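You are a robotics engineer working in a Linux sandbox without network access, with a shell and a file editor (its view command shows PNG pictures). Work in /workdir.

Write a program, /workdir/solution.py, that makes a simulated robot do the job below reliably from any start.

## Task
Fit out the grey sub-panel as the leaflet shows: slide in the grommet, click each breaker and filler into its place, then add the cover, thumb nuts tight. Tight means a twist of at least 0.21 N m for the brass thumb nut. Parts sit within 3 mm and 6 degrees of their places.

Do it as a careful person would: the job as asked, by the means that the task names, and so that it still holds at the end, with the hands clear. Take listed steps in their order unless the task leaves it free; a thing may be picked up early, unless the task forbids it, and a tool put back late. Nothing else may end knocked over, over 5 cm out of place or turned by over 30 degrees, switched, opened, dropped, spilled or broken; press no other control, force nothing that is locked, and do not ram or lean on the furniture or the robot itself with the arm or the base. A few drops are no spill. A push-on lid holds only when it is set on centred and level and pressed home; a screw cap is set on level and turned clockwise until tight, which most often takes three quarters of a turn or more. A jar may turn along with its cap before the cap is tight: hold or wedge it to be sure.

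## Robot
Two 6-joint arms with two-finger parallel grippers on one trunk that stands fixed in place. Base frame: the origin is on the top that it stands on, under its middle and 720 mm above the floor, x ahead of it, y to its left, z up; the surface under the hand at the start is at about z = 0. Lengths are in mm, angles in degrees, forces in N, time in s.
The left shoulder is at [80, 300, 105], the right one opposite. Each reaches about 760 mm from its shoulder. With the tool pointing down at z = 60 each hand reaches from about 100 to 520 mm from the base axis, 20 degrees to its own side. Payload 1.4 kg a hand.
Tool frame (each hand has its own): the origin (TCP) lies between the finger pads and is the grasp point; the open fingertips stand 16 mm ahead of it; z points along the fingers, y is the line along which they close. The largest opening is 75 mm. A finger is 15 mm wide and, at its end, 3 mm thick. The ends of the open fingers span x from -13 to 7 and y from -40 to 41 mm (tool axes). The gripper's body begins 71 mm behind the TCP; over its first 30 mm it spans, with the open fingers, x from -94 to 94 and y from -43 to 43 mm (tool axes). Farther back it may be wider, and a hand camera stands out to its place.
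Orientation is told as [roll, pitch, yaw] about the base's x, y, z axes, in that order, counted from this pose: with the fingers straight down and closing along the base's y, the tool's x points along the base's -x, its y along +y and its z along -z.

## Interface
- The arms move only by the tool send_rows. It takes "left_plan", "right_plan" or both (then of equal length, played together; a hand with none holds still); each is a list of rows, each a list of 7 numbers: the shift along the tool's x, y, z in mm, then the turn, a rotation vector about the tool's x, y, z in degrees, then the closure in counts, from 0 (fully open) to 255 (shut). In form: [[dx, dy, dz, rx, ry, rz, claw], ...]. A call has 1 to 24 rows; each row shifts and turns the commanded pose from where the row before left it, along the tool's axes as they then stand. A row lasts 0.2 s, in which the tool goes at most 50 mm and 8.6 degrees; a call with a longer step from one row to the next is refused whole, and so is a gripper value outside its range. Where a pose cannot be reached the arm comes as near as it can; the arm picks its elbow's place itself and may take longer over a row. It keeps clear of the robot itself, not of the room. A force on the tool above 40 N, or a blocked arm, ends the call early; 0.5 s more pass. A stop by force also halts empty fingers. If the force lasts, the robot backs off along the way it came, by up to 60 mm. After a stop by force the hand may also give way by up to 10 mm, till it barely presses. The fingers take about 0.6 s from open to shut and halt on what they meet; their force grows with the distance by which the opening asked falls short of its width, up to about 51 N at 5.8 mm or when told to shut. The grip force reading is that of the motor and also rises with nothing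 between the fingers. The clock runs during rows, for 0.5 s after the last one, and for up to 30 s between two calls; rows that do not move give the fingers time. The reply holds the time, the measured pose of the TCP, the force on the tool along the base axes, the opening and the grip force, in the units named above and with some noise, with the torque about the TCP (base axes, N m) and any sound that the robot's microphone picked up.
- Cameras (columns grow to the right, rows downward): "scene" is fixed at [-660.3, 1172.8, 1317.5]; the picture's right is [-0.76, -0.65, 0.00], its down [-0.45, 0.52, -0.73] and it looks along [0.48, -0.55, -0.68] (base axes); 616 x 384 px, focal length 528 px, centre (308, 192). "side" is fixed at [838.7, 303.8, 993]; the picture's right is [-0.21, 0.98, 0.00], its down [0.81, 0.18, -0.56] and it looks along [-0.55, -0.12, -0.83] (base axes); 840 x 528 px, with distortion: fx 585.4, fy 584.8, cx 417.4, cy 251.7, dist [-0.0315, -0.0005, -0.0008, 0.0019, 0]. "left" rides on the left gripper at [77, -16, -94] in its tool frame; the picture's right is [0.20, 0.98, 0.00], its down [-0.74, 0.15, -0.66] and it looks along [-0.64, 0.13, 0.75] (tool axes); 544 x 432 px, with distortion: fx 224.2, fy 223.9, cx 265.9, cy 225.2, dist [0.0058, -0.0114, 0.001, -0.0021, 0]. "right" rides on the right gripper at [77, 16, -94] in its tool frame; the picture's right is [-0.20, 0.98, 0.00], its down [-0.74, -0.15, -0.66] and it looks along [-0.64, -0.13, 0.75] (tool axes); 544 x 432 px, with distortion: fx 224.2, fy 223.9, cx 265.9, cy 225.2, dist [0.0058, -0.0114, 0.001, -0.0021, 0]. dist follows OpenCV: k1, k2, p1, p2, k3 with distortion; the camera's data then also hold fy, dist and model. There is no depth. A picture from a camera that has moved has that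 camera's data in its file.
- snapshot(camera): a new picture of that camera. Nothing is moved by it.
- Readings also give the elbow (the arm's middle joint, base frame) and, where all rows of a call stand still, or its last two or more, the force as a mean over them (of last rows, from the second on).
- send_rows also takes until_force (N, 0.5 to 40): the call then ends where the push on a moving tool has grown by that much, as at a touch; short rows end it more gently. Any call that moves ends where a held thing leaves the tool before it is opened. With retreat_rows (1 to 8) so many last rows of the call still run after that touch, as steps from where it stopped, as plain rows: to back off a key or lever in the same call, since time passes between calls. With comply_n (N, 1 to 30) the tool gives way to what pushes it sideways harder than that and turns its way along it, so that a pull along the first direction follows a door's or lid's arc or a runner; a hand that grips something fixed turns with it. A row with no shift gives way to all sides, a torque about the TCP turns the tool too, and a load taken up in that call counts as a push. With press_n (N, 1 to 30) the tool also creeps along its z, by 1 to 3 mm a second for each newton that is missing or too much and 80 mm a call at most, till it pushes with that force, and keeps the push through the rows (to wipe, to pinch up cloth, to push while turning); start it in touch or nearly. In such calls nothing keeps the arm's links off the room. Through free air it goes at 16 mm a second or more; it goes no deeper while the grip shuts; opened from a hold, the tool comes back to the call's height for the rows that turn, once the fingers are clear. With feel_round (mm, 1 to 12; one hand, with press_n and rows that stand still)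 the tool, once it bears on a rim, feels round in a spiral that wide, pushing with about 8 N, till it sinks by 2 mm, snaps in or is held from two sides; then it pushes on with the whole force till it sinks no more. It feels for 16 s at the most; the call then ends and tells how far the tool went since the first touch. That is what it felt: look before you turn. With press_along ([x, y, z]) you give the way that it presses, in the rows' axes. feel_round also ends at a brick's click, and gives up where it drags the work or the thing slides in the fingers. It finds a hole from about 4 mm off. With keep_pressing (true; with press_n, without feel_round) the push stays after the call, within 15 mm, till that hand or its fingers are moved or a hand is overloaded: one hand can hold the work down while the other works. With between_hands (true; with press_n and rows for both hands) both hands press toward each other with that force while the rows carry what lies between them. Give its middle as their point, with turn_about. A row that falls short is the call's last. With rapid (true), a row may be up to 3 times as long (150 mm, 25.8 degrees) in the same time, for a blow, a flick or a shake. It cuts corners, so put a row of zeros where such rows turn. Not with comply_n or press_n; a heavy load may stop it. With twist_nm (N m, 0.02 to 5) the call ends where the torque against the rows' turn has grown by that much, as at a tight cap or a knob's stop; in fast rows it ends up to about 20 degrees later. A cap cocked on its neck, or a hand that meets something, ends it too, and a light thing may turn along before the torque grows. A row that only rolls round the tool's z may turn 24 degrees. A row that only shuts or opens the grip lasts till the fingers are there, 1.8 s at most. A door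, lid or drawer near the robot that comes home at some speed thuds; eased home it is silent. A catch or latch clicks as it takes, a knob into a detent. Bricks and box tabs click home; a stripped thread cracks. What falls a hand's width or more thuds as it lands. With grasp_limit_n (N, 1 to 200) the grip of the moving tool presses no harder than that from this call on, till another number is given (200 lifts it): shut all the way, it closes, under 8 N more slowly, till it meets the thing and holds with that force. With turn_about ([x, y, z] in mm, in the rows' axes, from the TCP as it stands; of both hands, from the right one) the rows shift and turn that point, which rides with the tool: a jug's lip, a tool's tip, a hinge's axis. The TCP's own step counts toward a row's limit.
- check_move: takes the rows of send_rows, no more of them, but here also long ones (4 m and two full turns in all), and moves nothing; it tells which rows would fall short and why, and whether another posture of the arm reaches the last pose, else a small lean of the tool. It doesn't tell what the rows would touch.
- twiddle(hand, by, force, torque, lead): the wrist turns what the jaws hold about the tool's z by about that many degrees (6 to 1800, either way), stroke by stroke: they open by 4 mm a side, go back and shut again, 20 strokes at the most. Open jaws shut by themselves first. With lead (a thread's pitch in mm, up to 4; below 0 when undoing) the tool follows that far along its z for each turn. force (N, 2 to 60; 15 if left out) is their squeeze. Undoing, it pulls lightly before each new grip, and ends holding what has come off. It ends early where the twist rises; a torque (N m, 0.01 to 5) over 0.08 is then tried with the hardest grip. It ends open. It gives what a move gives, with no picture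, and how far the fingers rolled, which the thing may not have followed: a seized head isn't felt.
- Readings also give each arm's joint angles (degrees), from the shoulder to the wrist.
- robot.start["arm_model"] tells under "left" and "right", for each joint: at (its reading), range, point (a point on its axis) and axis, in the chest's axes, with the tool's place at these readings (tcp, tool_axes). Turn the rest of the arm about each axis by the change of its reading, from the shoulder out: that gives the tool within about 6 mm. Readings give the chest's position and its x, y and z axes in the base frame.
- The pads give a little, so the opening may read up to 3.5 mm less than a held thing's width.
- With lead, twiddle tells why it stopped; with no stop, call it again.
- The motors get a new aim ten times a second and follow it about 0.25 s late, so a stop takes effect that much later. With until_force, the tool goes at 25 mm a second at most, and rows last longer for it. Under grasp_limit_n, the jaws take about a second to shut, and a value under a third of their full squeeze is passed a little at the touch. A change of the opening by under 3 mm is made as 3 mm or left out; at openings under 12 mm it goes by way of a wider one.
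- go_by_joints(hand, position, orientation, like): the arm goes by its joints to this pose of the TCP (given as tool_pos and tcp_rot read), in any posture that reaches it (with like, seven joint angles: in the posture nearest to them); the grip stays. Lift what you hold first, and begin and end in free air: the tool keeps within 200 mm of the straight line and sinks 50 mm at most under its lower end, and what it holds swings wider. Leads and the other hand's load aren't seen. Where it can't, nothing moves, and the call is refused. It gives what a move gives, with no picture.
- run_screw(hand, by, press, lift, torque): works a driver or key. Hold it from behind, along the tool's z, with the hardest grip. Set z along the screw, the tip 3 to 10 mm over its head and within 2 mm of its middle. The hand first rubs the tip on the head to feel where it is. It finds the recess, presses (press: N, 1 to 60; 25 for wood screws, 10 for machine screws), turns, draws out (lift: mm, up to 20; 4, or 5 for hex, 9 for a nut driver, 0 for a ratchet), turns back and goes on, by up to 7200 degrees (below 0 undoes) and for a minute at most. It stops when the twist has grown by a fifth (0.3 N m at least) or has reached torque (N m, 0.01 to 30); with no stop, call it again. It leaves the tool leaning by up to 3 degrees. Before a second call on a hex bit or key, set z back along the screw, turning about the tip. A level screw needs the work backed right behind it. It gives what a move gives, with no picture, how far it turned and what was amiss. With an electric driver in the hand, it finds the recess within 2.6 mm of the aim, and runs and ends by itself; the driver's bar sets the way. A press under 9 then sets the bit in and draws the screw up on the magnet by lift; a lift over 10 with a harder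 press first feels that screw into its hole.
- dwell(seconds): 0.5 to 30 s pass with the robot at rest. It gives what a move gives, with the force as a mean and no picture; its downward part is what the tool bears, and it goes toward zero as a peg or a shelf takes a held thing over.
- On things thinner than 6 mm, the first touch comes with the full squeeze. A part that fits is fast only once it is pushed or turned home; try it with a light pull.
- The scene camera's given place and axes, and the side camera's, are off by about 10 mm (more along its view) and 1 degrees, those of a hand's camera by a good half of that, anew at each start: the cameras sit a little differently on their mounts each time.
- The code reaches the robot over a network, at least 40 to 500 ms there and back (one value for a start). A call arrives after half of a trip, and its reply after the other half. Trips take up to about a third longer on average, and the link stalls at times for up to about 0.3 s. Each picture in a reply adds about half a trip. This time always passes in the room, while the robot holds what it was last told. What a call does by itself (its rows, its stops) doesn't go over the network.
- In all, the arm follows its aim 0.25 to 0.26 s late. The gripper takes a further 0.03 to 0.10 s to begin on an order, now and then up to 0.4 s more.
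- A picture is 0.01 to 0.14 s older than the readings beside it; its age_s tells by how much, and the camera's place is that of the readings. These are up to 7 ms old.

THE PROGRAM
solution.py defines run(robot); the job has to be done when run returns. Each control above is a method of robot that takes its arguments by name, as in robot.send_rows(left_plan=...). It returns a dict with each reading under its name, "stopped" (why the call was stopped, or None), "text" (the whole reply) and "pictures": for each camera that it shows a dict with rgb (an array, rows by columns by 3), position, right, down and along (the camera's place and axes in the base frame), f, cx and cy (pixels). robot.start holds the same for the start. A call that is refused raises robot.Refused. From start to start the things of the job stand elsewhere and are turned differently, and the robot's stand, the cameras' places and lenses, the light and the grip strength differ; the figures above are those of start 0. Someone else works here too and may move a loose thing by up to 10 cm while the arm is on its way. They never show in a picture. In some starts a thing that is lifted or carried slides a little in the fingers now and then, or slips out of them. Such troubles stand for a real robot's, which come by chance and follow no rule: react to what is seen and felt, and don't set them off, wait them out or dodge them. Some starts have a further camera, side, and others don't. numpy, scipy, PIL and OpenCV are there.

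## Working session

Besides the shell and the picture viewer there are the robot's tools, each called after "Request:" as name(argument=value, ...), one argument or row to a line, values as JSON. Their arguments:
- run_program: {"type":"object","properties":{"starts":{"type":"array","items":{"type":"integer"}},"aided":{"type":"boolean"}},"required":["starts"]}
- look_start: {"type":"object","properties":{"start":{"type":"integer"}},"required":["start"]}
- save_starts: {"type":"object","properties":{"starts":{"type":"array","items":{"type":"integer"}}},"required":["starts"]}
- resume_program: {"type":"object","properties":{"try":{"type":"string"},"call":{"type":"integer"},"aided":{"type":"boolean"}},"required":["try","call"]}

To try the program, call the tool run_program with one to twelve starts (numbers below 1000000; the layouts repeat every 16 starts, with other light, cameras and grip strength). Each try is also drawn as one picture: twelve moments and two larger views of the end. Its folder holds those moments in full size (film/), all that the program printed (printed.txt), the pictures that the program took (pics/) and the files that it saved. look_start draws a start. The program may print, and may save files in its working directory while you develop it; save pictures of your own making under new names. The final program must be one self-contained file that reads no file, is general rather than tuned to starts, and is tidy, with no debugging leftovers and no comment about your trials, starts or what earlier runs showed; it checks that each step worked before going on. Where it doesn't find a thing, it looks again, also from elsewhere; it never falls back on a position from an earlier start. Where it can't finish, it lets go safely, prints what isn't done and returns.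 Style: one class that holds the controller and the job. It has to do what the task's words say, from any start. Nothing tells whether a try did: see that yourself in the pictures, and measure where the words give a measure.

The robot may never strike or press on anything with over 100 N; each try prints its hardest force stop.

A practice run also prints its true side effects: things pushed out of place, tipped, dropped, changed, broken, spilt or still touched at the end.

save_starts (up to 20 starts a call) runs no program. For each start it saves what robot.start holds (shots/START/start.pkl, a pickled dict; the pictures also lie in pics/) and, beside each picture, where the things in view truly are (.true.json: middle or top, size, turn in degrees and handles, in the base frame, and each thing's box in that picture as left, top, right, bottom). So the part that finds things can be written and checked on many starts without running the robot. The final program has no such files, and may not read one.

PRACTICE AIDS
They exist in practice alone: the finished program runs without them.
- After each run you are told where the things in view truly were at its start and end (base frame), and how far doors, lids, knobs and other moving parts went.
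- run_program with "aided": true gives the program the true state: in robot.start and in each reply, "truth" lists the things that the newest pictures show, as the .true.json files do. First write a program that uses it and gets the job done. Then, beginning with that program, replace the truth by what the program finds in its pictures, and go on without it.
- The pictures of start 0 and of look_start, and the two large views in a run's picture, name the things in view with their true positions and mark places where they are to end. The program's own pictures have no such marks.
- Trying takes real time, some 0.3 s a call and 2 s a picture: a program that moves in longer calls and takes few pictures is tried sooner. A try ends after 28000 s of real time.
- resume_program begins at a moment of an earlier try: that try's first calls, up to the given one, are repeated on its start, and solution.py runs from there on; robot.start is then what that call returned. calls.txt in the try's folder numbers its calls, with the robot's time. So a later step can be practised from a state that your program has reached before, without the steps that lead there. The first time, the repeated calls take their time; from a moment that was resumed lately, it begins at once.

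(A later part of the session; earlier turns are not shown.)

```bash
cd /workdir; cat src/a_geom.py src/b_shapes.py
```

```text
"""Fit out the sub-panel: grommet, breakers and fillers, cover and thumb nuts.

Lengths are in mm and angles in degrees; a pose is a 4 x 4 matrix. The hand cameras
find the things and, in the same filter, the errors of the arms' own readings.
"""
import itertools
from types import SimpleNamespace as Record

import cv2
import numpy as np
from scipy.spatial.transform import Rotation

X, Y, Z = 0, 1, 2


def shift(x=0.0, y=0.0, z=0.0):
    """A translation; arrays give a stack of them."""
    offset = np.stack(np.broadcast_arrays(x, y, z), -1)
    pose = np.tile(np.eye(4), offset.shape[:-1] + (1, 1))
    pose[..., :3, 3] = offset
    return pose


def turn(axis, degrees):
    """A rotation about a coordinate axis; an array gives a stack of them."""
    angle = np.radians(degrees)
    pose = np.tile(np.eye(4), np.shape(angle) + (1, 1))
    i, j = (axis + 1) % 3, (axis + 2) % 3
    pose[..., i, i] = pose[..., j, j] = np.cos(angle)
    pose[..., j, i] = np.sin(angle)
    pose[..., i, j] = -np.sin(angle)
    return pose


def nudge(pose, twist):
    """The pose shifted, and turned about its own origin, along its parent's axes."""
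    twist = np.asarray(twist, float)
    moved = shift(*(pose[:3, 3] + twist[..., :3]).T)
    moved[..., :3, :3] = Rotation.from_rotvec(twist[..., 3:], degrees=True).as_matrix() @ pose[:3, :3]
    return moved


def twist_between(start, end):
    """The twist with which nudge takes start to end."""
    spin = Rotation.from_matrix(end[..., :3, :3] @ np.swapaxes(start[..., :3, :3], -1, -2))
    return np.concatenate([end[..., :3, 3] - start[..., :3, 3], spin.as_rotvec(degrees=True)], -1)


def inverse(pose):
    return np.linalg.inv(pose)


def carry(pose, points):
    """Points of the pose's frame, told in its parent's."""
    return points @ np.swapaxes(pose[..., :3, :3], -1, -2) + pose[..., None, :3, 3]


def norm(vectors):
    return np.linalg.norm(vectors, axis=-1)


def grid(*axes):
    """Every combination of the values, one array for each axis."""
    return [a.ravel() for a in np.meshgrid(*axes, indexing="ij")]


# The arms: six turning joints, each after a fixed step from the one before.
DOWN = turn(Y, 180)
JOINT_AXES = (Z, Y, Y, Y, X, Z)
JOINT_STEPS = shift(*np.transpose([(60, 0, 105), (20, 0, 0), (0, 0, 264), (245, 0, 60), (0, 0, -74), (0, 0, 0)]))
WRIST_TO_TOOL = DOWN @ shift(44, 0, 166.3)
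JOINT_LOW = np.array([-144, -84, -68, -170, -84, -114])
JOINT_HIGH = np.array([144, 110, 81, -4.5, 84, 114])
SHOULDER_Y = 300

# An arm's errors, by their spread: for each joint an offset, a gain, a sag under the hand's weight
# and play; then the shift of the hand on the wrist, and the shift and turn of its camera.
ARM_ERRORS = np.array([3, 3, 3, 3, 3, 3,
                       0.1, 0.25, 0.15, 0.15, 0.1, 0.1,
                       0.01, 0.07, 0.04, 0.8, 1.3, 0.1,
                       0.13, 0.07, 0.09, 0.12, 0.15, 0.08,
                       0.8, 0.8, 0.8, 5, 5, 5, 0.5, 0.5, 0.5])
TRUNK_ERRORS = np.array([4, 0.15, 1.2])  # Its height, roll and pitch over the table.
JOINT_ERRORS, PLAY, HAND_ERROR, MOUNT_ERROR = slice(0, 24), slice(18, 24), slice(24, 27), slice(27, 33)


def chain(side, joints):
    """The frames of the six links and of the tool; side is 1 on the left, -1 on the right."""
    frame, frames = shift(y=side * SHOULDER_Y), []
    for i, axis in enumerate(JOINT_AXES):
        frame = frame @ JOINT_STEPS[i] @ turn(axis, joints[..., i])
        frames.append(frame)
    return np.stack(frames + [frame @ WRIST_TO_TOOL], -3)


def solve_joints(side, tool):
    """The joint angles for tool poses; NaN where the arm is too short."""
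    wrist = shift(-60, -side * SHOULDER_Y, -105) @ tool @ inverse(WRIST_TO_TOOL)
    swing = np.arctan2(wrist[..., Y, 3], wrist[..., X, 3])
    wrist = turn(Z, -np.degrees(swing)) @ wrist
    pitch = np.arctan2(wrist[..., X, Z], wrist[..., Z, Z])
    roll = -np.arcsin(np.clip(wrist[..., Y, Z], -1, 1))
    spin = np.arctan2(wrist[..., Y, X], wrist[..., Y, Y])
    out, up = wrist[..., X, 3] - 20 + 74 * np.sin(pitch), wrist[..., Z, 3] + 74 * np.cos(pitch)
    upper, fore, span = 264, np.hypot(245, 60), np.hypot(out, up)
    with np.errstate(invalid="ignore"):
        lean = np.arctan2(out, up) - np.arccos((upper**2 + span**2 - fore**2) / (2 * upper * span))
        bend = np.arctan2(245, -60) - np.arccos((upper**2 + fore**2 - span**2) / (2 * upper * fore))
    return np.degrees(np.stack([swing, lean, bend, pitch - lean - bend, roll, spin], -1))


def error_terms(side, joints):
    """What each joint's offset, gain, sag and play is multiplied by at these joint angles."""
    links = chain(side, joints)
    levers = carry(links[..., 6, :, :], np.array([[-40.0, 0, -110]])) - links[..., :6, :3, 3]
    axes = np.stack([links[..., i, :3, axis] for i, axis in enumerate(JOINT_AXES)], -2)
    ones = np.ones_like(joints)
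    return np.stack([ones, np.radians(joints), np.cross(axes, levers)[..., Z] / -100, ones], -2)


# The hands, told for the right one; the left one is its mirror image in y.
OPEN_WIDTH = 75.0
FINGER_OUTLINES = {
    -1: ((5.9, -23.1, -70.9), (5.6, -23.4, -47.7), (5.6, -8.1, -10.8), (5.5, -5.5, 4.3), (5.7, -3.1, 16.3),
         (5.8, 0.3, 14.5), (-7.2, -0.4, 15.3), (-53.5, -2.3, -38.8)),
    1: ((-63.4, 2.6, -47.6), (-9.3, -1.0, 10.6), (4.8, -0.6, 16.5), (6.0, 1.9, 15.9), (5.7, 4.7, 1.3),
        (6.2, 6.6, -11.5), (5.8, 24.4, -53.5), (6.6, 23.7, -61.5), (-17.5, 16.7, -66.0)),
}


def claw_for(width):
    return int(round(np.clip(255 * (1 - width / OPEN_WIDTH), 0, 255)))


def camera_pose(picture):
    pose = shift(*picture["position"])
    pose[:3, :3] = Rotation.from_matrix(np.transpose([picture[axis] for axis in ("right", "down", "along")])).as_matrix()
    return pose


def arm_spheres(side):
    """Rows of link, x, y, z, radius and finger (-1, 1, or 0 for none) that cover an arm with its hand shut."""
    rows = [(1, 0, 0, z, 48, 0) for z in (165, 215, 264)]
    rows += [(2, x, 0, 60, 48, 0) for x in (50, 115, 180, 245)] + [(3, 0, 0, -74, 52, 0), (6, -44, 0, -125, 42, 0)]
    rows += [(6, x, y, -84, 13, 0) for x in (-83, -57, -31, -5) for y in (-32, -11, 11, 32)]
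    rows += [(6, x, y - 16 * side, z, 14, 0) for x, z in ((88, -91), (96, -104), (70, -110)) for y in (-11, 11)]
    rows += [(6, 30, -8 * side, -115, 16, 0)]
    for z in (14.5, 9, 3, -4, -11, -22, -35, -48, -62):
        radius = np.interp(z, (-48, -11, 4, 16), (11.5, 4, 2.7, 1.5))
        edge = np.interp(z, (-48, 16), (-62, -6))
        for sign in (-1, 1):
            rows += [(6, x, sign * radius, z, radius, sign) for x in np.linspace(edge + radius, 6 - radius, 3)]
            rows += [(6, x, 0, z, 0, sign) for x in (edge, 6) if z > -40]
    return np.array(rows)


# Colours come in clouds: brightness against the table's (as a logarithm), redness, greenness, and their spreads.
CLOUDS = {
    "wood": [(0.2, 0.17, 0.01, 0.11, 0.05, 0.014), (0.05, 0.28, 0.01, 0.14, 0.06, 0.014), (-0.15, 0.35, 0.01, 0.18, 0.06, 0.015),
             (-0.5, 0.32, 0.01, 0.3, 0.055, 0.017)],
    "dark": [(-0.42, -0.03, -0.01, 0.3, 0.05, 0.014), (-0.15, 0.03, 0.005, 0.2, 0.05, 0.015), (-1.45, 0.13, -0.01, 0.35, 0.11, 0.02)],
    "sheen": [(0.22, 0.03, 0.005, 0.14, 0.035, 0.012)],
    "light": [(0.46, -0.06, 0, 0.17, 0.06, 0.014)],
    "glare": [(0.55, 0.07, 0.015, 0.15, 0.04, 0.014)],
    "yellow": [(0.42, 0.2, 0.04, 0.15, 0.07, 0.018), (0.25, 0.43, 0.1, 0.24, 0.1, 0.03), (-0.3, 0.85, 0.19, 0.5, 0.13, 0.06)],
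    "red": [(0.08, 0.4, -0.2, 0.25, 0.13, 0.05), (-0.5, 1.0, -0.46, 0.45, 0.25, 0.13)],
    "green": [(0.1, -0.15, 0.28, 0.25, 0.07, 0.1), (-0.6, -0.2, 0.58, 0.5, 0.16, 0.18)],
    "blue": [(0.2, -0.48, -0.06, 0.23, 0.13, 0.02), (-0.5, -0.75, -0.09, 0.45, 0.22, 0.03)],
}

# The things are made of boxes. Each material has its clouds and its usual colour on a top and on a side.
MATERIALS = {
    "wood": ("wood", (0.52, 0.40, 0.28)),
    "steel": ("light glare sheen dark", (0.56, 0.57, 0.58), (0.38, 0.41, 0.43)),
    "floor": ("light glare sheen dark", (0.36, 0.39, 0.41)),
    "base": ("dark sheen", (0.20, 0.20, 0.21), (0.08, 0.08, 0.08)),
    "copper": ("wood dark glare yellow red", (0.90, 0.60, 0.42), (0.22, 0.12, 0.08)),
    "stud": ("light glare sheen dark", (0.75, 0.75, 0.75), (0.50, 0.52, 0.53)),
    "body": ("dark sheen", (0.17, 0.17, 0.18)),
    "blue": ("blue", (0.20, 0.36, 0.70)),
    "yellow": ("yellow glare", (0.77, 0.57, 0.14)),
    "red": ("red", (0.68, 0.13, 0.12)),
    "green": ("green", (0.18, 0.48, 0.23)),
    "white": ("light glare sheen", (0.74, 0.73, 0.70)),
    "plate": ("light glare sheen", (0.60, 0.61, 0.62)),
    "paper": ("light glare sheen dark yellow red green blue", (0.74, 0.73, 0.70)),
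    "rubber": ("dark sheen", (0.12, 0.12, 0.13)),
    "brass": ("yellow glare light", (0.62, 0.43, 0.10)),
    "other": (" ".join(CLOUDS), (0, 0, 0)),
}
NUMBER = {name: number for number, name in enumerate(MATERIALS)}


def shape(boxes):
    """Boxes (material, x range, y range, z range[, pose]) as arrays, with points along their edges."""
    boxes = [(*box, np.eye(4))[:5] for box in boxes]
    spans = np.array([box[1:4] for box in boxes], float)
    frames = np.array([box[4] for box in boxes]) @ shift(*spans.mean(-1).T)
    half = np.ptp(spans, axis=-1) / 2
    corners = carry(frames, half[:, None] * list(itertools.product((-1, 1), repeat=3))).reshape(-1, 3)
    middle = (corners.min(0) + corners.max(0)) / 2
    radius = norm(corners - middle).max()
    edges = [np.zeros((0, 6))]
    for box, frame, size in zip(boxes, frames, half):
        for axis in np.flatnonzero(size > 1.9) if box[0] != "other" else ():
            count = max(1, int(2 * size[axis] / np.clip(radius / 25, 2.5, 8)))
            spots = np.roll(np.transpose(grid((2 * np.arange(count) + 1) / count - 1, (-1, 1), (-1, 1))), axis, 1)
            edges.append(np.c_[carry(frame, spots * size), np.tile(frame[:3, axis], (len(spots), 1))])
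    edges = np.vstack(edges)
    spans = zip(corners.min(0), corners.max(0))
    lattice = np.transpose(grid(*(np.linspace(low, high, min(int((high - low) / 22) + 2, 12)) for low, high in spans)))
    return Record(boxes=boxes, frames=frames, half=half, material=np.array([NUMBER[box[0]] for box in boxes]), edges=edges,
                  corners=corners, middle=middle, radius=radius, footprint=lattice,
                  landmarks=corners[:8][np.argsort(corners[:8, Z])[:4]],
                  hull=np.r_[corners[::len(corners) // 50 + 1], edges[::len(edges) // 60 + 1, :3]])


def placed(pose, boxes):
    return [(*box[:4], pose @ box[4]) for box in boxes]


def about(half, centre=0.0):
    return centre - half, centre + half


def disc(material, radius, height, sides):
    chord = about(radius * np.tan(np.pi / sides))
    return [(material, about(radius), chord, height, turn(Z, 360 * i / sides)) for i in range(sides // 2)]


WALL_BESIDE_PANEL = 690.0
SIGHT = 350.0
BACK_OFF = 45.0
LIFT = 35.0
PITCH = 25.4
ROW_X = 45.0
SEAT_Z = 14.0
RIM_Z = 55.6
STUD_Y = 103.0
STUD_TOP = 76.6
THREAD_PITCH = 1.0
THREAD_TURN = 2160.0
TIGHT = 0.36
NOTCH = (-106.5, 0.0, 25.6)


def panel_boxes():
    """The panel's x points away from its notch."""
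    boxes = [("floor", about(105), about(122), (0, 3)), ("steel", (105, 108), about(125), (0, RIM_Z)),
             ("steel", (-108, -105), about(18), (0, NOTCH[Z])), ("base", about(81.6), about(81.6), (3, SEAT_Z)),
             ("copper", about(8), about(78), (SEAT_Z, 15.8))]
    for s in (-1, 1):
        boxes += [("steel", about(105), about(1.5, s * 123.5), (0, RIM_Z)),
                  ("steel", (-108, -105), (s * 18, s * 125), (0, RIM_Z)),
                  ("steel", about(11.7), (s * 125, s * 146.8), (0, 2.5)),
                  ("stud", about(5.1), about(5.1, s * STUD_Y), (3, 54.7)),
                  ("stud", about(2.3), about(2.3, s * STUD_Y), (54.7, STUD_TOP))]
        boxes += [("base", about(1.8, s * x), about(78), (SEAT_Z, 20.2)) for x in (13.2, 76.8)]
        boxes += [("base", about(81.6), (s * 78, s * 81.6), (SEAT_Z, 20.2))]
        boxes += [("copper", about(12, s * ROW_X), about(1.22, (i - 2.5) * PITCH), (SEAT_Z, 21.5)) for i in range(6)]
    return boxes


def breaker_boxes(colour, poles):
    """A breaker stands on its z = 0, with its length along x."""
    half = poles * PITCH / 2 - 0.4
    boxes = [("body", about(29), about(half), (0, 40)), (colour, about(18), about(half), (40, 54))]
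    return boxes + ([("rubber", about(3.25), about(half - 6.2), (54, 61))] if colour != "white" else [])


def cover_boxes():
    """The cover's axes are the panel's when it is on."""
    sheet = (0, 2.5)
    boxes = [("plate", about(25), about(78), sheet), ("rubber", about(6.25), about(30), (sheet[1], 26))]
    for s in (-1, 1):
        boxes += [("plate", (s * 65, s * 108), about(125), sheet), ("plate", about(65), (s * 78, s * 125), sheet)]
    return boxes


POLES = {"green": 2, "red": 2, "blue": 1, "yellow": 1, "white": 1}
SHAPES = {
    **{colour: shape(breaker_boxes(colour, poles)) for colour, poles in POLES.items()},
    "panel": shape(panel_boxes()),
    "cover": shape(cover_boxes()),
    "grommet": shape([("rubber", about(2.2), about(18), (4, 34))]
                     + [("rubber", (s * 2.2, s * 7), about(22), (0, 34)) for s in (-1, 1)]),
    "nut": shape(disc("brass", 13.4, (6.5, 18), 16) + disc("brass", 6.5, (0, 6.5), 6)),
    "leaflet": shape([("paper", (0, 3), about(210), (0, 301), shift(z=3) @ turn(Y, 30))]),
}


# The ways in which each kind can rest, and whether they are usual.
UPRIGHT, ON_SIDE, ON_END, UPSIDE_DOWN = np.eye(4), turn(X, 90), turn(Y, 90), turn(X, 180)
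TUMBLES = {**{colour: [(UPRIGHT, 1), (ON_SIDE, 1), (ON_END, 0)] for colour in POLES},
           "white": [(UPRIGHT, 1), (ON_SIDE, 1), (ON_END, 0), (UPSIDE_DOWN, 0)], "grommet": [(UPRIGHT, 1), (ON_END, 0)],
           "nut": [(UPRIGHT, 1), (ON_SIDE, 0), (UPSIDE_DOWN, 0)], "cover": [(UPRIGHT, 1)], "leaflet": [(UPRIGHT, 1)]}


def resting(kind, tumble):
    """The pose in which a thing, so tumbled, rests on the table over the origin."""
    corners = carry(tumble, SHAPES[kind].corners)
    low, high = corners.min(0), corners.max(0)
    return shift(*-(low + high)[:2] / 2, -low[Z]) @ tumble


def grasps(frame, width, yaws, tilts, fitting_tilt=-1, aside=0):
    """Grasps from above whose fingertips reach 6 mm past the frame's origin; at yaw 0 they close along its y."""
    return [Record(tool=frame @ turn(Z, yaw) @ DOWN @ shift(aside) @ turn(Y, tilt) @ shift(z=-10), width=width,
                   opening=min(width + 22, OPEN_WIDTH), tilt=abs(tilt), fits=abs(tilt) <= fitting_tilt, cost=aside / 4)
            for yaw in yaws for tilt in sorted({*tilts, *np.negative(tilts)})]


def breaker_grasps(colour, poles):
    height = SHAPES[colour].corners[:, Z].max()
    return (grasps(shift(z=26), 58, (90, 270), (0, 8, 16, 30, 42, 45, 48, 60, 75, 90, 105, 120, 135), 16)
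            + grasps(shift(z=31), 58, (90, 270), (0, 8, 16), 16, aside=12.3 * poles - 8.3)
            + grasps(shift(z=26), poles * PITCH - 0.8, (0, 180), (0, 20, 45, 70, 90, 110))
            + grasps(shift(z=height / 2) @ turn(X, 90), height, (0, 180), (0, 20, 40, 140, 160, 180)))


GRASPS = {
    **{colour: breaker_grasps(colour, poles) for colour, poles in POLES.items()},
    "grommet": grasps(shift(z=21), 14, (90, 270), (0, 10, 20, 32, 44), 10)
    + grasps(shift(z=19), 44, (0, 180), (0, 20, 45, 70, 90, 110)),
    "cover": grasps(shift(z=14.5), 12.5, (90, 270), (0, 10, 20, 30, 40), 40),
    "nut": grasps(shift(z=11), 28, range(0, 360, 30), (0,), 0) + grasps(shift(z=13), 28, range(0, 360, 30), (20, 35, 45))
    + grasps(shift(z=9), 28, range(0, 360, 30), (135,)),
}


def spare_grasps(poles):
    """Grasps near a breaker's edges, for one that stands in a tight spot."""
    tilts, spots = range(0, 180, 15), [(x, 32) for x in (-20, 20)] + [(x, 47) for x in (-10, 0, 10)]
    return ([hold for x, z in spots for hold in grasps(shift(x, 0, z), poles * PITCH - 0.8, (0, 180), tilts)]
            + [hold for z in (9, 18, 33) for hold in grasps(shift(z=z), 58, (90, 270), tilts)])


SPARE_GRASPS = {**{colour: spare_grasps(poles) for colour, poles in POLES.items()},
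                "cover": [hold for y in (-20, 20) for hold in grasps(shift(0, y, 16), 12.5, (90, 270), (0, 20, 40))],
                "grommet": grasps(shift(z=27), 44, (0, 180), range(0, 180, 15)) + grasps(shift(z=24), 14, (90, 270), (20, 35), 35),
                "nut": grasps(shift(z=14), 28, range(15, 360, 30), (10, 20, 30, 40, 48))}


def row_of_places(x, colours):
    """The places of a row, from the panel's left; each is entered a little aside from the one before."""
    ends = np.cumsum([POLES[colour] for colour in colours])
    return [Record(kind=colour, pose=shift(x, (3 - end + POLES[colour] / 2) * PITCH, SEAT_Z),
                   lift=72, level=11, entered=5.2, aside=-5 * (end > POLES[colour])) for colour, end in zip(colours, ends)]


# What the leaflet shows, in its order. A part comes in from the height lift, is aimed at the height level
# is in below the height entered, and home below the height home.
PLACES = [Record(kind="grommet", pose=shift(*NOTCH) @ shift(z=-4), lift=50, level=37, entered=20, home=2.5, aside=0),
          *row_of_places(ROW_X, ("green", "yellow", "blue", "yellow", "white")),
          *row_of_places(-ROW_X, ("blue", "white", "yellow", "blue", "red")),
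          Record(kind="cover", pose=shift(z=RIM_Z), lift=45, level=25, entered=5, home=3, aside=0),
          *(Record(kind="nut", pose=shift(0, y, RIM_Z + 2.5), lift=40, level=22, entered=11, home=11, aside=0)
            for y in (STUD_Y, -STUD_Y))]
INVENTORY = [place.kind for place in PLACES] + ["leaflet"]


def gaps(points, frames, half):
    """The distance from each point to the nearest of the boxes; below zero inside one."""
    beyond = np.abs(carry(inverse(frames), points)) - half[:, None]
    return (norm(np.maximum(beyond, 0)) + np.minimum(beyond.max(-1), 0)).min(0)


def centred(grip, nominal):
    """A thing's pose in the tool's frame once the fingers have shut on it: they centre and square it."""
    _, _, _, _, tilt, _ = twist_between(nominal, grip)
    pivot = carry(grip @ inverse(nominal), np.zeros((1, 3)))[0]
    return shift(pivot[X], 0, pivot[Z]) @ turn(Y, tilt) @ nominal


def room_around(points, radii, things):
    """How far each of the spheres is from the nearest of the things, up to 40 mm."""
    room, radii = np.full(points.shape[:-1], 40.0), np.broadcast_to(radii, points.shape[:-1])
    low, high = points - (radii + 40)[..., None], points + (radii + 40)[..., None]
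    for thing in things:
        corners = carry(thing.pose, thing.shape.corners)
        near = np.ones(room.shape, bool)
        for axis in (Z, Y, X):
            near &= (low[..., axis] < corners[:, axis].max()) & (high[..., axis] > corners[:, axis].min())
        if near.any():
            distances = gaps(points[near], thing.pose @ thing.shape.frames, thing.shape.half) - radii[near]
            room[near] = np.minimum(room[near], distances)
    return room


def cheapest_chain(costs, is_goal, step_cost=6):
    """The cheapest way from pose 0 to a goal in up to four moves, as (grasp, pose) pairs, with its cost.

    costs[pose, grasp] is paid at both ends of a move."""
    values, choices = np.where(is_goal, 0, np.inf), []
    for _ in range(4):
        arrivals = costs + values[:, None]
        departures = costs + arrivals.min(0) + step_cost
        choices.append((departures.argmin(1), arrivals.argmin(0)))
        values = np.where(is_goal, 0, departures.min(1))
    steps, pose = [], 0
    for grasp_at, pose_by in reversed(choices):
        if not is_goal[pose]:
            steps.append((grasp_at[pose], pose_by[grasp_at[pose]]))
            pose = steps[-1][1]
    return values[0], steps


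def gather(things):
    """The boxes of several things, in the base frame."""
    return Record(frames=np.concatenate([thing.pose @ thing.shape.frames for thing in things]),
                  half=np.concatenate([thing.shape.half for thing in things]),
                  material=np.concatenate([thing.shape.material for thing in things]))


def cast(eyes, rays, boxes):
    """For each ray, from one eye or its own: how far along it the first box lies, its material and how level the face is."""
    back = inverse(boxes.frames).transpose(1, 0, 2)[:3].astype(np.float32)
    start = back[..., :3] @ np.float32(eyes).reshape(-1, 3).T + back[..., 3:]
    slope = 1 / (back[..., :3] @ np.float32(rays).T + 1e-12)
    middle, spread = -start * slope, np.float32(boxes.half.T[..., None]) * np.abs(slope)
    entries = middle - spread
    entry = entries.max(0)
    entry[(entry > (middle + spread).min(0)) | (entry < 0)] = np.inf
    box, ray = entry.argmin(0), np.arange(len(rays))
    hit = np.isfinite(entry[box, ray])
    level = np.where(hit, boxes.frames[box, Z, entries[:, box, ray].argmax(0)] ** 2, 1)
    return entry[box, ray], np.where(hit, boxes.material[box], NUMBER["wood"]), level
```

```bash
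cd /workdir; cat src/c_sight.py src/d_filter.py
```

```text
# Pictures are read as brightness, red against blue and green against both.
OPPONENTS = np.array([[1 / 3, 1 / 3, 1 / 3], [0.7, 0, -0.7], [-0.4, 0.8, -0.4]], np.float32)
TINTS = np.array([(tints[0], tints[-1]) for _, *tints in MATERIALS.values()]) @ OPPONENTS.T
CLOUD_ROWS = np.concatenate(list(CLOUDS.values()), dtype=np.float32)
CLOUD_MATERIALS = np.array([[name in material[0].split() for material in MATERIALS.values()]
                            for name, rows in CLOUDS.items() for _ in rows], np.float32)


def project(lens, points):
    """The pixels at which points, told in the camera's frame, show."""
    depth = np.maximum(points[..., Z], 1.0)
    x, y = np.clip(points[..., X] / depth, -4, 4), np.clip(points[..., Y] / depth, -4, 4)
    k1, k2, p1, p2, _ = lens["dist"]
    r2 = np.minimum(x * x + y * y, 3)
    gain = 1 + r2 * (k1 + r2 * k2)
    return np.stack([lens["f"] * (x * gain + 2 * p1 * x * y + p2 * (r2 + 2 * x * x)) + lens["cx"],
                     lens["fy"] * (y * gain + p1 * (r2 + 2 * y * y) + 2 * p2 * x * y) + lens["cy"]], -1)


def pixels_of(view, points):
    return project(view.lens, carry(inverse(view.camera), points))


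def rays_of(view, pixels):
    """The directions, in the base frame, in which the pixels look."""
    lens = view.lens
    rays = np.c_[(pixels - (lens["cx"], lens["cy"])) / lens["f"], np.ones(len(pixels))]
    rays[:, :2] += (pixels - project(lens, rays)) / lens["f"]
    return rays @ view.camera[:3, :3].T


def on_level(view, pixels, height):
    """Where the pixels' rays meet a level plane."""
    eye, rays = view.camera[:3, 3], rays_of(view, pixels)
    return eye + rays * (height - eye[Z]) / np.minimum(rays[:, Z:], -1e-3)


def sample(image, pixels):
    """The image's values at the pixels; zero outside it."""
    spots = pixels.reshape(-1, 2).astype(np.float32)
    padded = np.resize(spots, (len(spots) // 256 + 1, 256, 2)) if len(spots) else np.zeros((1, 1, 2), np.float32)
    values = cv2.remap(image, padded, None, cv2.INTER_LINEAR).reshape(-1, *image.shape[2:])
    return values[:len(spots)].reshape(pixels.shape[:-1] + image.shape[2:])


def finger_outline(side, width):
    """For each finger, the corners of its outline as the hand's camera sees it, in the tool's frame."""
    return [((np.array(corners) + (0, sign * width / 2, 0)) * (1, -side, 1))[::-side]
            for sign, corners in FINGER_OUTLINES.items()]


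def hand_mask(lens, side, width, mount):
    """One where the hand does not hide the room from its camera."""
    clear = np.zeros(lens["rgb"].shape[:2], np.uint8)
    clear[4:-4, 4:-4] = 1
    rail = np.transpose(grid((4, -90), (-62, 62), (-67, -85)))
    carriages = [np.transpose(grid((7, -30), sign * (width / 2 + np.array([-2, 26])), (-64, -75))) for sign in (-1, 1)]
    for corners in finger_outline(side, width) + carriages + [rail]:
        hull = cv2.convexHull(project(lens, carry(inverse(mount), corners)).round().astype(np.int32))
        cv2.fillConvexPoly(clear, hull, 0)
        cv2.polylines(clear, [hull], True, 0, 7)
    return clear.astype(np.float32)


def table_brightness(colour):
    brightness, redness, greenness = colour[::4, ::4].reshape(-1, 3).T
    wooden = (np.abs(redness / (brightness + 0.05) - 0.27) < 0.12) & (np.abs(greenness) < 0.02) & (brightness > 0.22)
    return np.median(np.r_[brightness[wooden], np.full(600, 0.44)])


def chart(view, pixels, things):
    """For those of the pixels that are clear of the hand: how like each material they are, and what the things put there."""
    pixels = pixels[sample(view.clear, pixels) > 0.99]
    colour = sample(view.colour, pixels + 0.5)
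    features = np.c_[np.log((colour[:, 0] + 0.03) / (view.brightness + 0.03)), colour[:, 1:] / (colour[:, :1] + 0.05)]
    odds = (1 + (((features[:, None] - CLOUD_ROWS[:, :3]) / CLOUD_ROWS[:, 3:]) ** 2).sum(-1) / 8) ** -5.5 / CLOUD_ROWS[:, 3:].prod(1)
    likeness = odds @ CLOUD_MATERIALS / odds.sum(1, keepdims=True)
    rays = rays_of(view, pixels)
    depth, material, level = cast(view.camera[:3, 3], rays, gather(things))
    return Record(pixels=pixels, rays=rays, colour=colour, likeness=likeness, depth=depth, material=material, level=level,
                  explained=likeness[np.arange(len(rays)), material])


def pixels_over(view, points, count):
    """About so many pixels, evenly over the patch of the picture that the points span."""
    outline = pixels_of(view, points).clip(0, view.clear.shape[::-1])
    return np.transpose(grid(*np.linspace(outline.min(0), outline.max(0), int(count**0.5)).T))


def local_tints(view, things):
    """The colour of each material, on tops and on sides, in the part of the picture that shows the first thing."""
    patch = chart(view, pixels_over(view, carry(things[0].pose, things[0].shape.corners), 600), things)
    weights = np.eye(len(MATERIALS))[patch.material, :, None] * (patch.explained * [patch.level, 1 - patch.level]).T[:, None]
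    return (np.einsum("nmk,nc->mkc", weights, patch.colour) + 4 * TINTS) / (weights.sum(0)[..., None] + 4)


def seen_edges(view, thing, pose, others):
    """The thing's edges that should show: rows of point, direction and the colour step across them."""
    eye = view.camera[:3, 3]
    edges = thing.shape.edges
    edges = edges[sample(view.clear, pixels_of(view, carry(pose, edges[:, :3]))) > 0.99]
    things = [Record(shape=thing.shape, pose=pose)] + others
    boxes, tints = gather(things), TINTS if thing.kind == "panel" else local_tints(view, things)
    rays = carry(pose, edges[:, :3]) - eye
    shows = (cast(eye, rays, boxes)[0] > 0.996) & (rays @ view.camera[:3, Z] > 20)
    edges, rays = edges[shows], rays[shows]
    across = np.cross(rays, edges[:, 3:] @ pose[:3, :3].T)
    step, usable = 0, norm(across) > 0.25 * norm(rays)
    across *= (norm(rays) / norm(across) / view.lens["f"])[:, None]
    for sign in (-1, 1):
        _, material, level = cast(eye, rays + sign * across, boxes)
        step = step + sign * (tints[material, 0] * level[:, None] + tints[material, 1] * (1 - level[:, None]))
        usable &= material != NUMBER["other"]
    usable &= norm(step) > 0.07
    return np.c_[edges[usable], step[usable] / norm(step[usable])[:, None]]


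def edge_pixels(view, edges, pose):
    """Where the edges show, and the picture's directions across them."""
    points = carry(pose, edges[:, :3])
    pixels = pixels_of(view, points)
    along = pixels_of(view, points + edges[:, 3:6] @ pose[:3, :3].T) - pixels
    return points, pixels, along[:, ::-1] * (-1, 1) / (norm(along)[:, None] + 1e-9)


def find_steps(view, pixels, normals, steps, reach):
    """How far off, across each edge, the picture has its colour step, and how strong that is."""
    offsets = np.arange(-reach - 1.5, reach + 1.6, 0.5)
    spots = pixels[:, None] + offsets[:, None] * normals[:, None]
    along = 1.2 * normals[:, None, ::-1] * (1, -1)
    profile = np.einsum("ntc,nc->nt", sum(sample(view.colour, spots + k * along) for k in (-1, 0, 1)), steps) / 3
    rise = (profile[:, 4:] + profile[:, 3:-1] - profile[:, 1:-3] - profile[:, :-4]) / 2
    before, here, after, offsets = rise[:, :-2], rise[:, 1:-1], rise[:, 2:], offsets[3:-3]
    merit = np.minimum(here, 0.12 + 0.2 * here) * np.exp(-0.5 * (offsets / (0.8 * reach)) ** 2)
    merit = np.where((here >= before) & (here > after), merit, -1)
    best = np.arange(len(pixels)), merit.argmax(1)
    fine = 0.25 * (before - after)[best] / np.minimum((before - 2 * here + after)[best], -1e-6)
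    return np.where(merit[best] > 0, [offsets[best[1]] + fine, here[best]], 0)


def align(view, edges, pose, expected, spread, reaches):
    """Move the pose till its edges lie on the picture's, given an expected pose and its covariance."""
    stiffness = np.linalg.inv(spread)
    for reach in reaches:
        points, pixels, normals = edge_pixels(view, edges, pose)
        offsets, strength = find_steps(view, pixels, normals, edges[:, 6:], reach)
        local = carry(inverse(view.camera), points)
        pull = np.c_[normals, -(normals * local[:, :2]).sum(1) / local[:, Z]] * view.lens["f"] / local[:, Z:]
        pull = pull @ view.camera[:3, :3].T
        slopes = np.c_[pull, np.radians(np.cross(points - pose[:3, 3], pull))]
        away, twist = twist_between(expected, pose), np.zeros(6)
        for tolerance in np.array([2, 2, 1, 1, 1]) * max(0.45, reach / 4):
            misfit = offsets - slopes @ twist
            weights = np.clip(strength / 0.08, 0, 1) ** 2 / (1 + (misfit / tolerance) ** 2) ** 2
            information = slopes.T @ (slopes * weights[:, None])
            evidence = slopes.T @ (weights * offsets)
            twist = np.linalg.solve(information + stiffness, evidence - stiffness @ away)
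        pose = nudge(pose, twist)
    agrees = (np.abs(misfit) < 0.8) & (strength > 0.025)
    bearings = np.radians(np.arange(0, 180, 15))
    holding = (slopes[:, :2] @ [np.cos(bearings), np.sin(bearings)] / norm(slopes[:, :2])[:, None].clip(1e-6)) ** 4
    firm = (agrees * np.clip(strength / 0.1, 0, 1)) @ holding
    return Record(pose=pose, information=information, evidence=evidence - information @ twist, edges=edges, agrees=agrees,
                  share=agrees.sum() / max(len(edges), 1), support=((firm + 1) / (holding.sum(0) + 2)).min(), hold=firm.min())


def rough_align(view, edges, pose, spread, blurs, random):
    """Seek the pose at which the edges best meet the blurred picture's, by rounds of random trials."""
    edges = edges[::len(edges) // 300 + 1]
    normals = edge_pixels(view, edges, pose)[2]
    wanted = (normals[:, :, None] * edges[:, None, 6:]).reshape(-1, 6)
    centre = np.zeros(6)
    for blur in blurs:
        smooth = cv2.GaussianBlur(view.colour, (0, 0), blur) * blur * 2.5
        slopes = np.dstack(np.gradient(smooth, axis=(1, 0))) * view.clear[..., None]
        twists = random.multivariate_normal(centre, spread, 500)
        pixels = pixels_of(view, carry(nudge(pose, twists), edges[:, :3]))
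        met = np.concatenate([sample(slopes[..., i:i + 3].copy(), pixels) for i in (0, 3)], -1)
        best = twists[np.argsort(-np.clip((met * wanted).sum(-1), -0.05, 0.12).sum(1))[:25]]
        centre, spread = best[:5].mean(0), np.cov(best.T) + 0.05 * spread
    return nudge(pose, centre)


def gains(view, patch, form, poses):
    """By how many pixels a charted patch is better explained with a shape at each of the poses, and how many it takes up."""
    count = len(patch.rays)
    eyes = np.repeat(inverse(poses)[:, :3] @ view.camera[:, 3], count, 0)
    depth, material, _ = cast(eyes, (patch.rays @ poses[:, :3, :3]).reshape(-1, 3), form)
    shows = (depth.reshape(-1, count) < patch.depth) & (patch.material != NUMBER["other"])
    return (shows * (patch.likeness[np.arange(count), material.reshape(-1, count)] - patch.explained)).sum(1), shows.sum(1)


def best_rest(view, patch, form, rest, spot, random):
    """The pose, resting thus near a spot, at which a shape best explains a charted patch; and its gain, if marked."""
    scale = np.array([0.3 * form.radius, 0.3 * form.radius, 60])
    swing = 180 if form is not SHAPES["leaflet"] else 5
    trials = np.c_[spot + random.normal(size=(160, 2)) * scale[:2], random.uniform(-swing, swing, 160)]
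    for shrink in (0.4, 0.22, 0.12, 0.06):
        poses = shift(*trials[:, :2].T) @ turn(Z, trials[:, 2]) @ rest
        scores, sizes = gains(view, patch, form, poses)
        best = np.argsort(-scores)[:int(20 * shrink) + 1]
        trials = np.r_[trials[best], random.choice(trials[best], 70) + random.normal(size=(70, 3)) * shrink * scale * (1, 1, swing / 180)]
    return poses[best[0]], scores[best[0]] * (scores[best[0]] > 0.42 * sizes[best[0]])


def standards(thing):
    """What a fit needs to be believed: the share of its edges that agree, in all and in its weakest direction, and the
    share of the thing that is in the picture; more is asked the first time. Last, a fit's own error in place and turn."""
    first, later, floor = {"panel": ((0.5, 0.2, 0.2), (0.5, 0.2, 0.2), (0.15, 0.04)),
                           "cover": ((0.65, 0.45, 0.45), (0.52, 0.38, 0.2), (0.8, 0.5)),
                           "leaflet": ((0.75, 0.5, 0.15), (0.65, 0.4, 0.15), (6, 2)),
                           }.get(thing.kind, ((0.45, 0.21, 0.75), (0.45, 0.21, 0.55), (1.0, 1.0)))
    return Record(**dict(zip(("share", "support", "showing"), later if thing.sightings else first)), floor=floor)


# The robot's own mast and the feet of its arms.
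FIXTURES = Record(kind="fixtures", pose=np.eye(4), shape=shape(
    [("other", about(50), about(50), (0, 90)), ("other", (-160, 30), about(30), (90, 900))]
    + [("other", (24, 100), about(102, side * SHOULDER_Y), (0, 8)) for side in (-1, 1)]
    + [box for side in (-1, 1) for radius, height in ((38, (8, 62)), (52, (62, 145)))
       for box in placed(shift(60, side * SHOULDER_Y), disc("other", radius, height, 6))]))
CLUTTER = Record(pose=np.eye(4), shape=shape([("other", about(2000), about(2000), (-100, 55))]))


class PanelFitter:
    """The controller and the job."""

    def __init__(self, robot):
        self.robot = robot
        self.random = np.random.default_rng(0)
        self.things = []
        self.entered = 0
        self.panel = None
        self.working = None
        self.done = 0
        self.snaps = 0
        self.lost_at = None
        self.covariance = np.diag(np.r_[TRUNK_ERRORS, ARM_ERRORS, ARM_ERRORS] ** 2)
        self.trunk_errors = np.zeros(3)
        self.arms = [Record(name=name, side=side, states=3 + np.arange(len(ARM_ERRORS)) + i * len(ARM_ERRORS),
                            errors=np.zeros(len(ARM_ERRORS)), joints=None, claw=0, load=None, spheres=arm_spheres(side),
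                            lens=robot.start["pictures"][name], grey=np.zeros(3), finger_looks=0, panel_looks=0)
                     for i, (name, side) in enumerate((("right", -1), ("left", 1)))]
        self.read(robot.start)
        for arm in self.arms:
            arm.given_mount = inverse(chain(arm.side, arm.joints)[6]) @ camera_pose(arm.lens)

    # What is known of the arms and the things: one Kalman filter.

    def read(self, reply):
        """Take in a reply's readings. Joints that have moved have new play."""
        self.snaps += "snap" in reply.get("text", "")
        for arm in self.arms:
            roll, pitch, yaw = reply[arm.name + "_tcp_rot"]
            tool = shift(*reply[arm.name + "_tool_pos"]) @ turn(Z, yaw) @ turn(Y, pitch) @ turn(X, roll) @ DOWN
            joints = solve_joints(arm.side, tool)
            if arm.joints is not None:
                kept, play = np.exp(-norm(joints - arm.joints) / 25 - np.abs(joints - arm.joints) / 10), arm.states[PLAY]
                arm.errors[PLAY] *= kept
                self.covariance[play] *= kept[:, None]
                self.covariance[:, play] *= kept
                self.covariance[play, play] += ARM_ERRORS[PLAY] ** 2 * (1 - kept**2)
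            arm.joints, arm.width = joints, reply[arm.name + "_grip_width"]
            if arm.load:
                arm.load.pose = self.tool(arm) @ arm.load.grip

    def trunk(self):
        height, roll, pitch = self.trunk_errors
        return shift(z=height) @ turn(X, roll) @ turn(Y, pitch)

    def links(self, arm, joints=None):
        """Where the arm's links and its tool truly are at these readings, by default the present ones."""
        joints = arm.joints if joints is None else joints
        bias = (error_terms(arm.side, joints) * arm.errors[JOINT_ERRORS].reshape(4, 6)).sum(-2)
        links = self.trunk() @ chain(arm.side, joints + bias)
        links[..., 6, :, :] = links[..., 6, :, :] @ shift(*arm.errors[HAND_ERROR])
        return links

    def joints_for(self, arm, tool):
        """The readings at which the tool truly has these poses."""
        true = solve_joints(arm.side, inverse(self.trunk()) @ tool @ shift(*-arm.errors[HAND_ERROR]))
        return true - (error_terms(arm.side, true - arm.errors[:6]) * arm.errors[JOINT_ERRORS].reshape(4, 6)).sum(-2)

    def tool(self, arm):
        return self.links(arm)[6]

    @staticmethod
    def mount(arm):
        return nudge(arm.given_mount, arm.errors[MOUNT_ERROR])

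    def add(self, arm, kind, pose, doubt):
        """Enter a thing that rests where the arm has seen or left it; its x, y and yaw join the filter."""
        taken = {thing.states[0] for thing in self.things}
        states = np.arange(3) + next(i for i in itertools.count(self.arms[-1].states[-1] + 1, 3) if i not in taken)
        self.entered += 1
        thing = Record(number=self.entered, kind=kind, shape=SHAPES[kind], pose=pose, states=states, sightings=0, misses=0,
                       seen_from=np.zeros(3), votes=np.zeros(len(MATERIALS)), failures=[])
        self.covariance = np.pad(self.covariance, (0, max(0, states[-1] + 1 - len(self.covariance))))
        self.covariance[states] = self.covariance[:, states] = 0
        self.covariance[states, states] = np.square(doubt)
        ties = np.eye(len(self.covariance))
        ties[states] = 2 * ties[states] - self.sensitivity(arm, thing, pose)[[0, 1, 5]]
        self.covariance = ties @ self.covariance @ ties.T
        self.things.append(thing)
        return thing

    def forget(self, thing):
        self.things = [other for other in self.things if other is not thing]

    def sensitivity(self, arm, thing, pose):
        """How the thing's pose, as the arm's camera sees it, changes with each state."""
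        links, slopes = self.links(arm), np.zeros((6, len(self.covariance)))
        axes = np.r_[links[range(6), :3, JOINT_AXES], links[6, :3, :3].T, np.eye(3)[:2]]
        pivots = np.r_[links[:6, :3, 3], np.tile((links[6] @ self.mount(arm))[:3, 3], (3, 1)), np.zeros((2, 3))]
        turns = -np.c_[np.radians(np.cross(axes, pose[:3, 3] - pivots)), axes].T
        shifts = np.r_[-links[6, :3, :3], np.zeros((3, 3))]
        slopes[:, arm.states[MOUNT_ERROR]] = np.c_[shifts, turns[:, 6:9]]
        if thing:
            slopes[:, arm.states[JOINT_ERRORS]] = np.tile(turns[:, :6], 4) * error_terms(arm.side, arm.joints).ravel()
            slopes[:, arm.states[HAND_ERROR]] = shifts
            slopes[Z, 0], slopes[:, 1:3] = -1, turns[:, 9:]
            slopes[[0, 1, 5], thing.states] = 1
        return slopes

    def absorb(self, view, thing, fit, floor):
        """Correct the filter by the fit of a thing, or with none of the fingers; floor is a fit's own error."""
        arm, before = view.arm, view.camera
        softening = np.linalg.inv(np.eye(6) + fit.information @ np.diag(np.repeat(floor, 3) ** 2))
        information, evidence = softening @ fit.information, softening @ fit.evidence
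        change = np.zeros(len(self.covariance))
        for _ in range(3):
            moved = view.camera @ inverse(before)
            axes, seen = np.kron(np.eye(2), moved[:3, :3]), moved @ fit.pose
            slopes = axes.T @ self.sensitivity(arm, thing, seen)
            miss = axes.T @ twist_between(thing.pose if thing else self.tool(arm), seen) + slopes @ change
            reach = self.covariance @ slopes.T
            gain = reach @ np.linalg.inv(np.eye(6) + information @ slopes @ reach)
            step = gain @ (information @ miss + evidence) - change
            change += step
            self.trunk_errors += step[:3]
            for other in self.arms:
                other.errors += step[other.states]
            for other in self.things:
                x, y, yaw = step[other.states]
                other.pose = nudge(other.pose, (x, y, 0, 0, 0, yaw))
            view.camera = self.tool(arm) @ self.mount(arm)
        if arm.load:
            arm.load.pose = self.tool(arm) @ arm.load.grip
        self.covariance -= gain @ information @ reach.T
        self.covariance = (self.covariance + self.covariance.T) / 2

    # Looking.

    def view_of(self, arm, picture):
        """A hand camera's picture, white-balanced on the grey fingers, which also tell how it is mounted."""
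        rgb = picture["rgb"].astype(np.float32) / 255
        mask = hand_mask(picture, arm.side, arm.width, self.mount(arm))
        arm.grey += np.median(rgb[cv2.erode(1 - mask, np.ones((31, 31))) > 0], 0) + 0.01
        rgb *= arm.grey.mean() / arm.grey
        view = Record(arm=arm, lens=picture, rgb=rgb, colour=rgb @ OPPONENTS.T, clear=np.ones_like(mask),
                      camera=self.tool(arm) @ self.mount(arm))
        view.brightness = table_brightness(view.colour)
        if arm.finger_looks < 4 and arm.width > OPEN_WIDTH - 1:
            self.fit_fingers(view)
        view.clear = hand_mask(picture, arm.side, arm.width, self.mount(arm))
        return view

    def fit_fingers(self, view):
        arm, rows = view.arm, []
        for corners in finger_outline(arm.side, arm.width):
            for start, end in zip(corners, corners[1:]):
                count = max(2, int(norm(end - start) / 2.5))
                rows += [(*(start + (end - start) * (i + 0.5) / count), *(start - end) / norm(end - start), 0.6, 0.8, 0)
                         for i in range(count)]
        edges, tool = np.array(rows), self.tool(arm)
        slopes = self.sensitivity(arm, None, tool)
        spread = slopes @ self.covariance @ slopes.T
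        start = tool if arm.finger_looks else rough_align(view, edges, tool, 2 * spread, (5, 3, 2), self.random)
        fit = align(view, edges, start, tool, spread, (4, 3, 2, 2))
        if fit.share > 0.55:
            self.absorb(view, None, fit, (0.3, 0.1))
            arm.finger_looks += 1
        return fit
```

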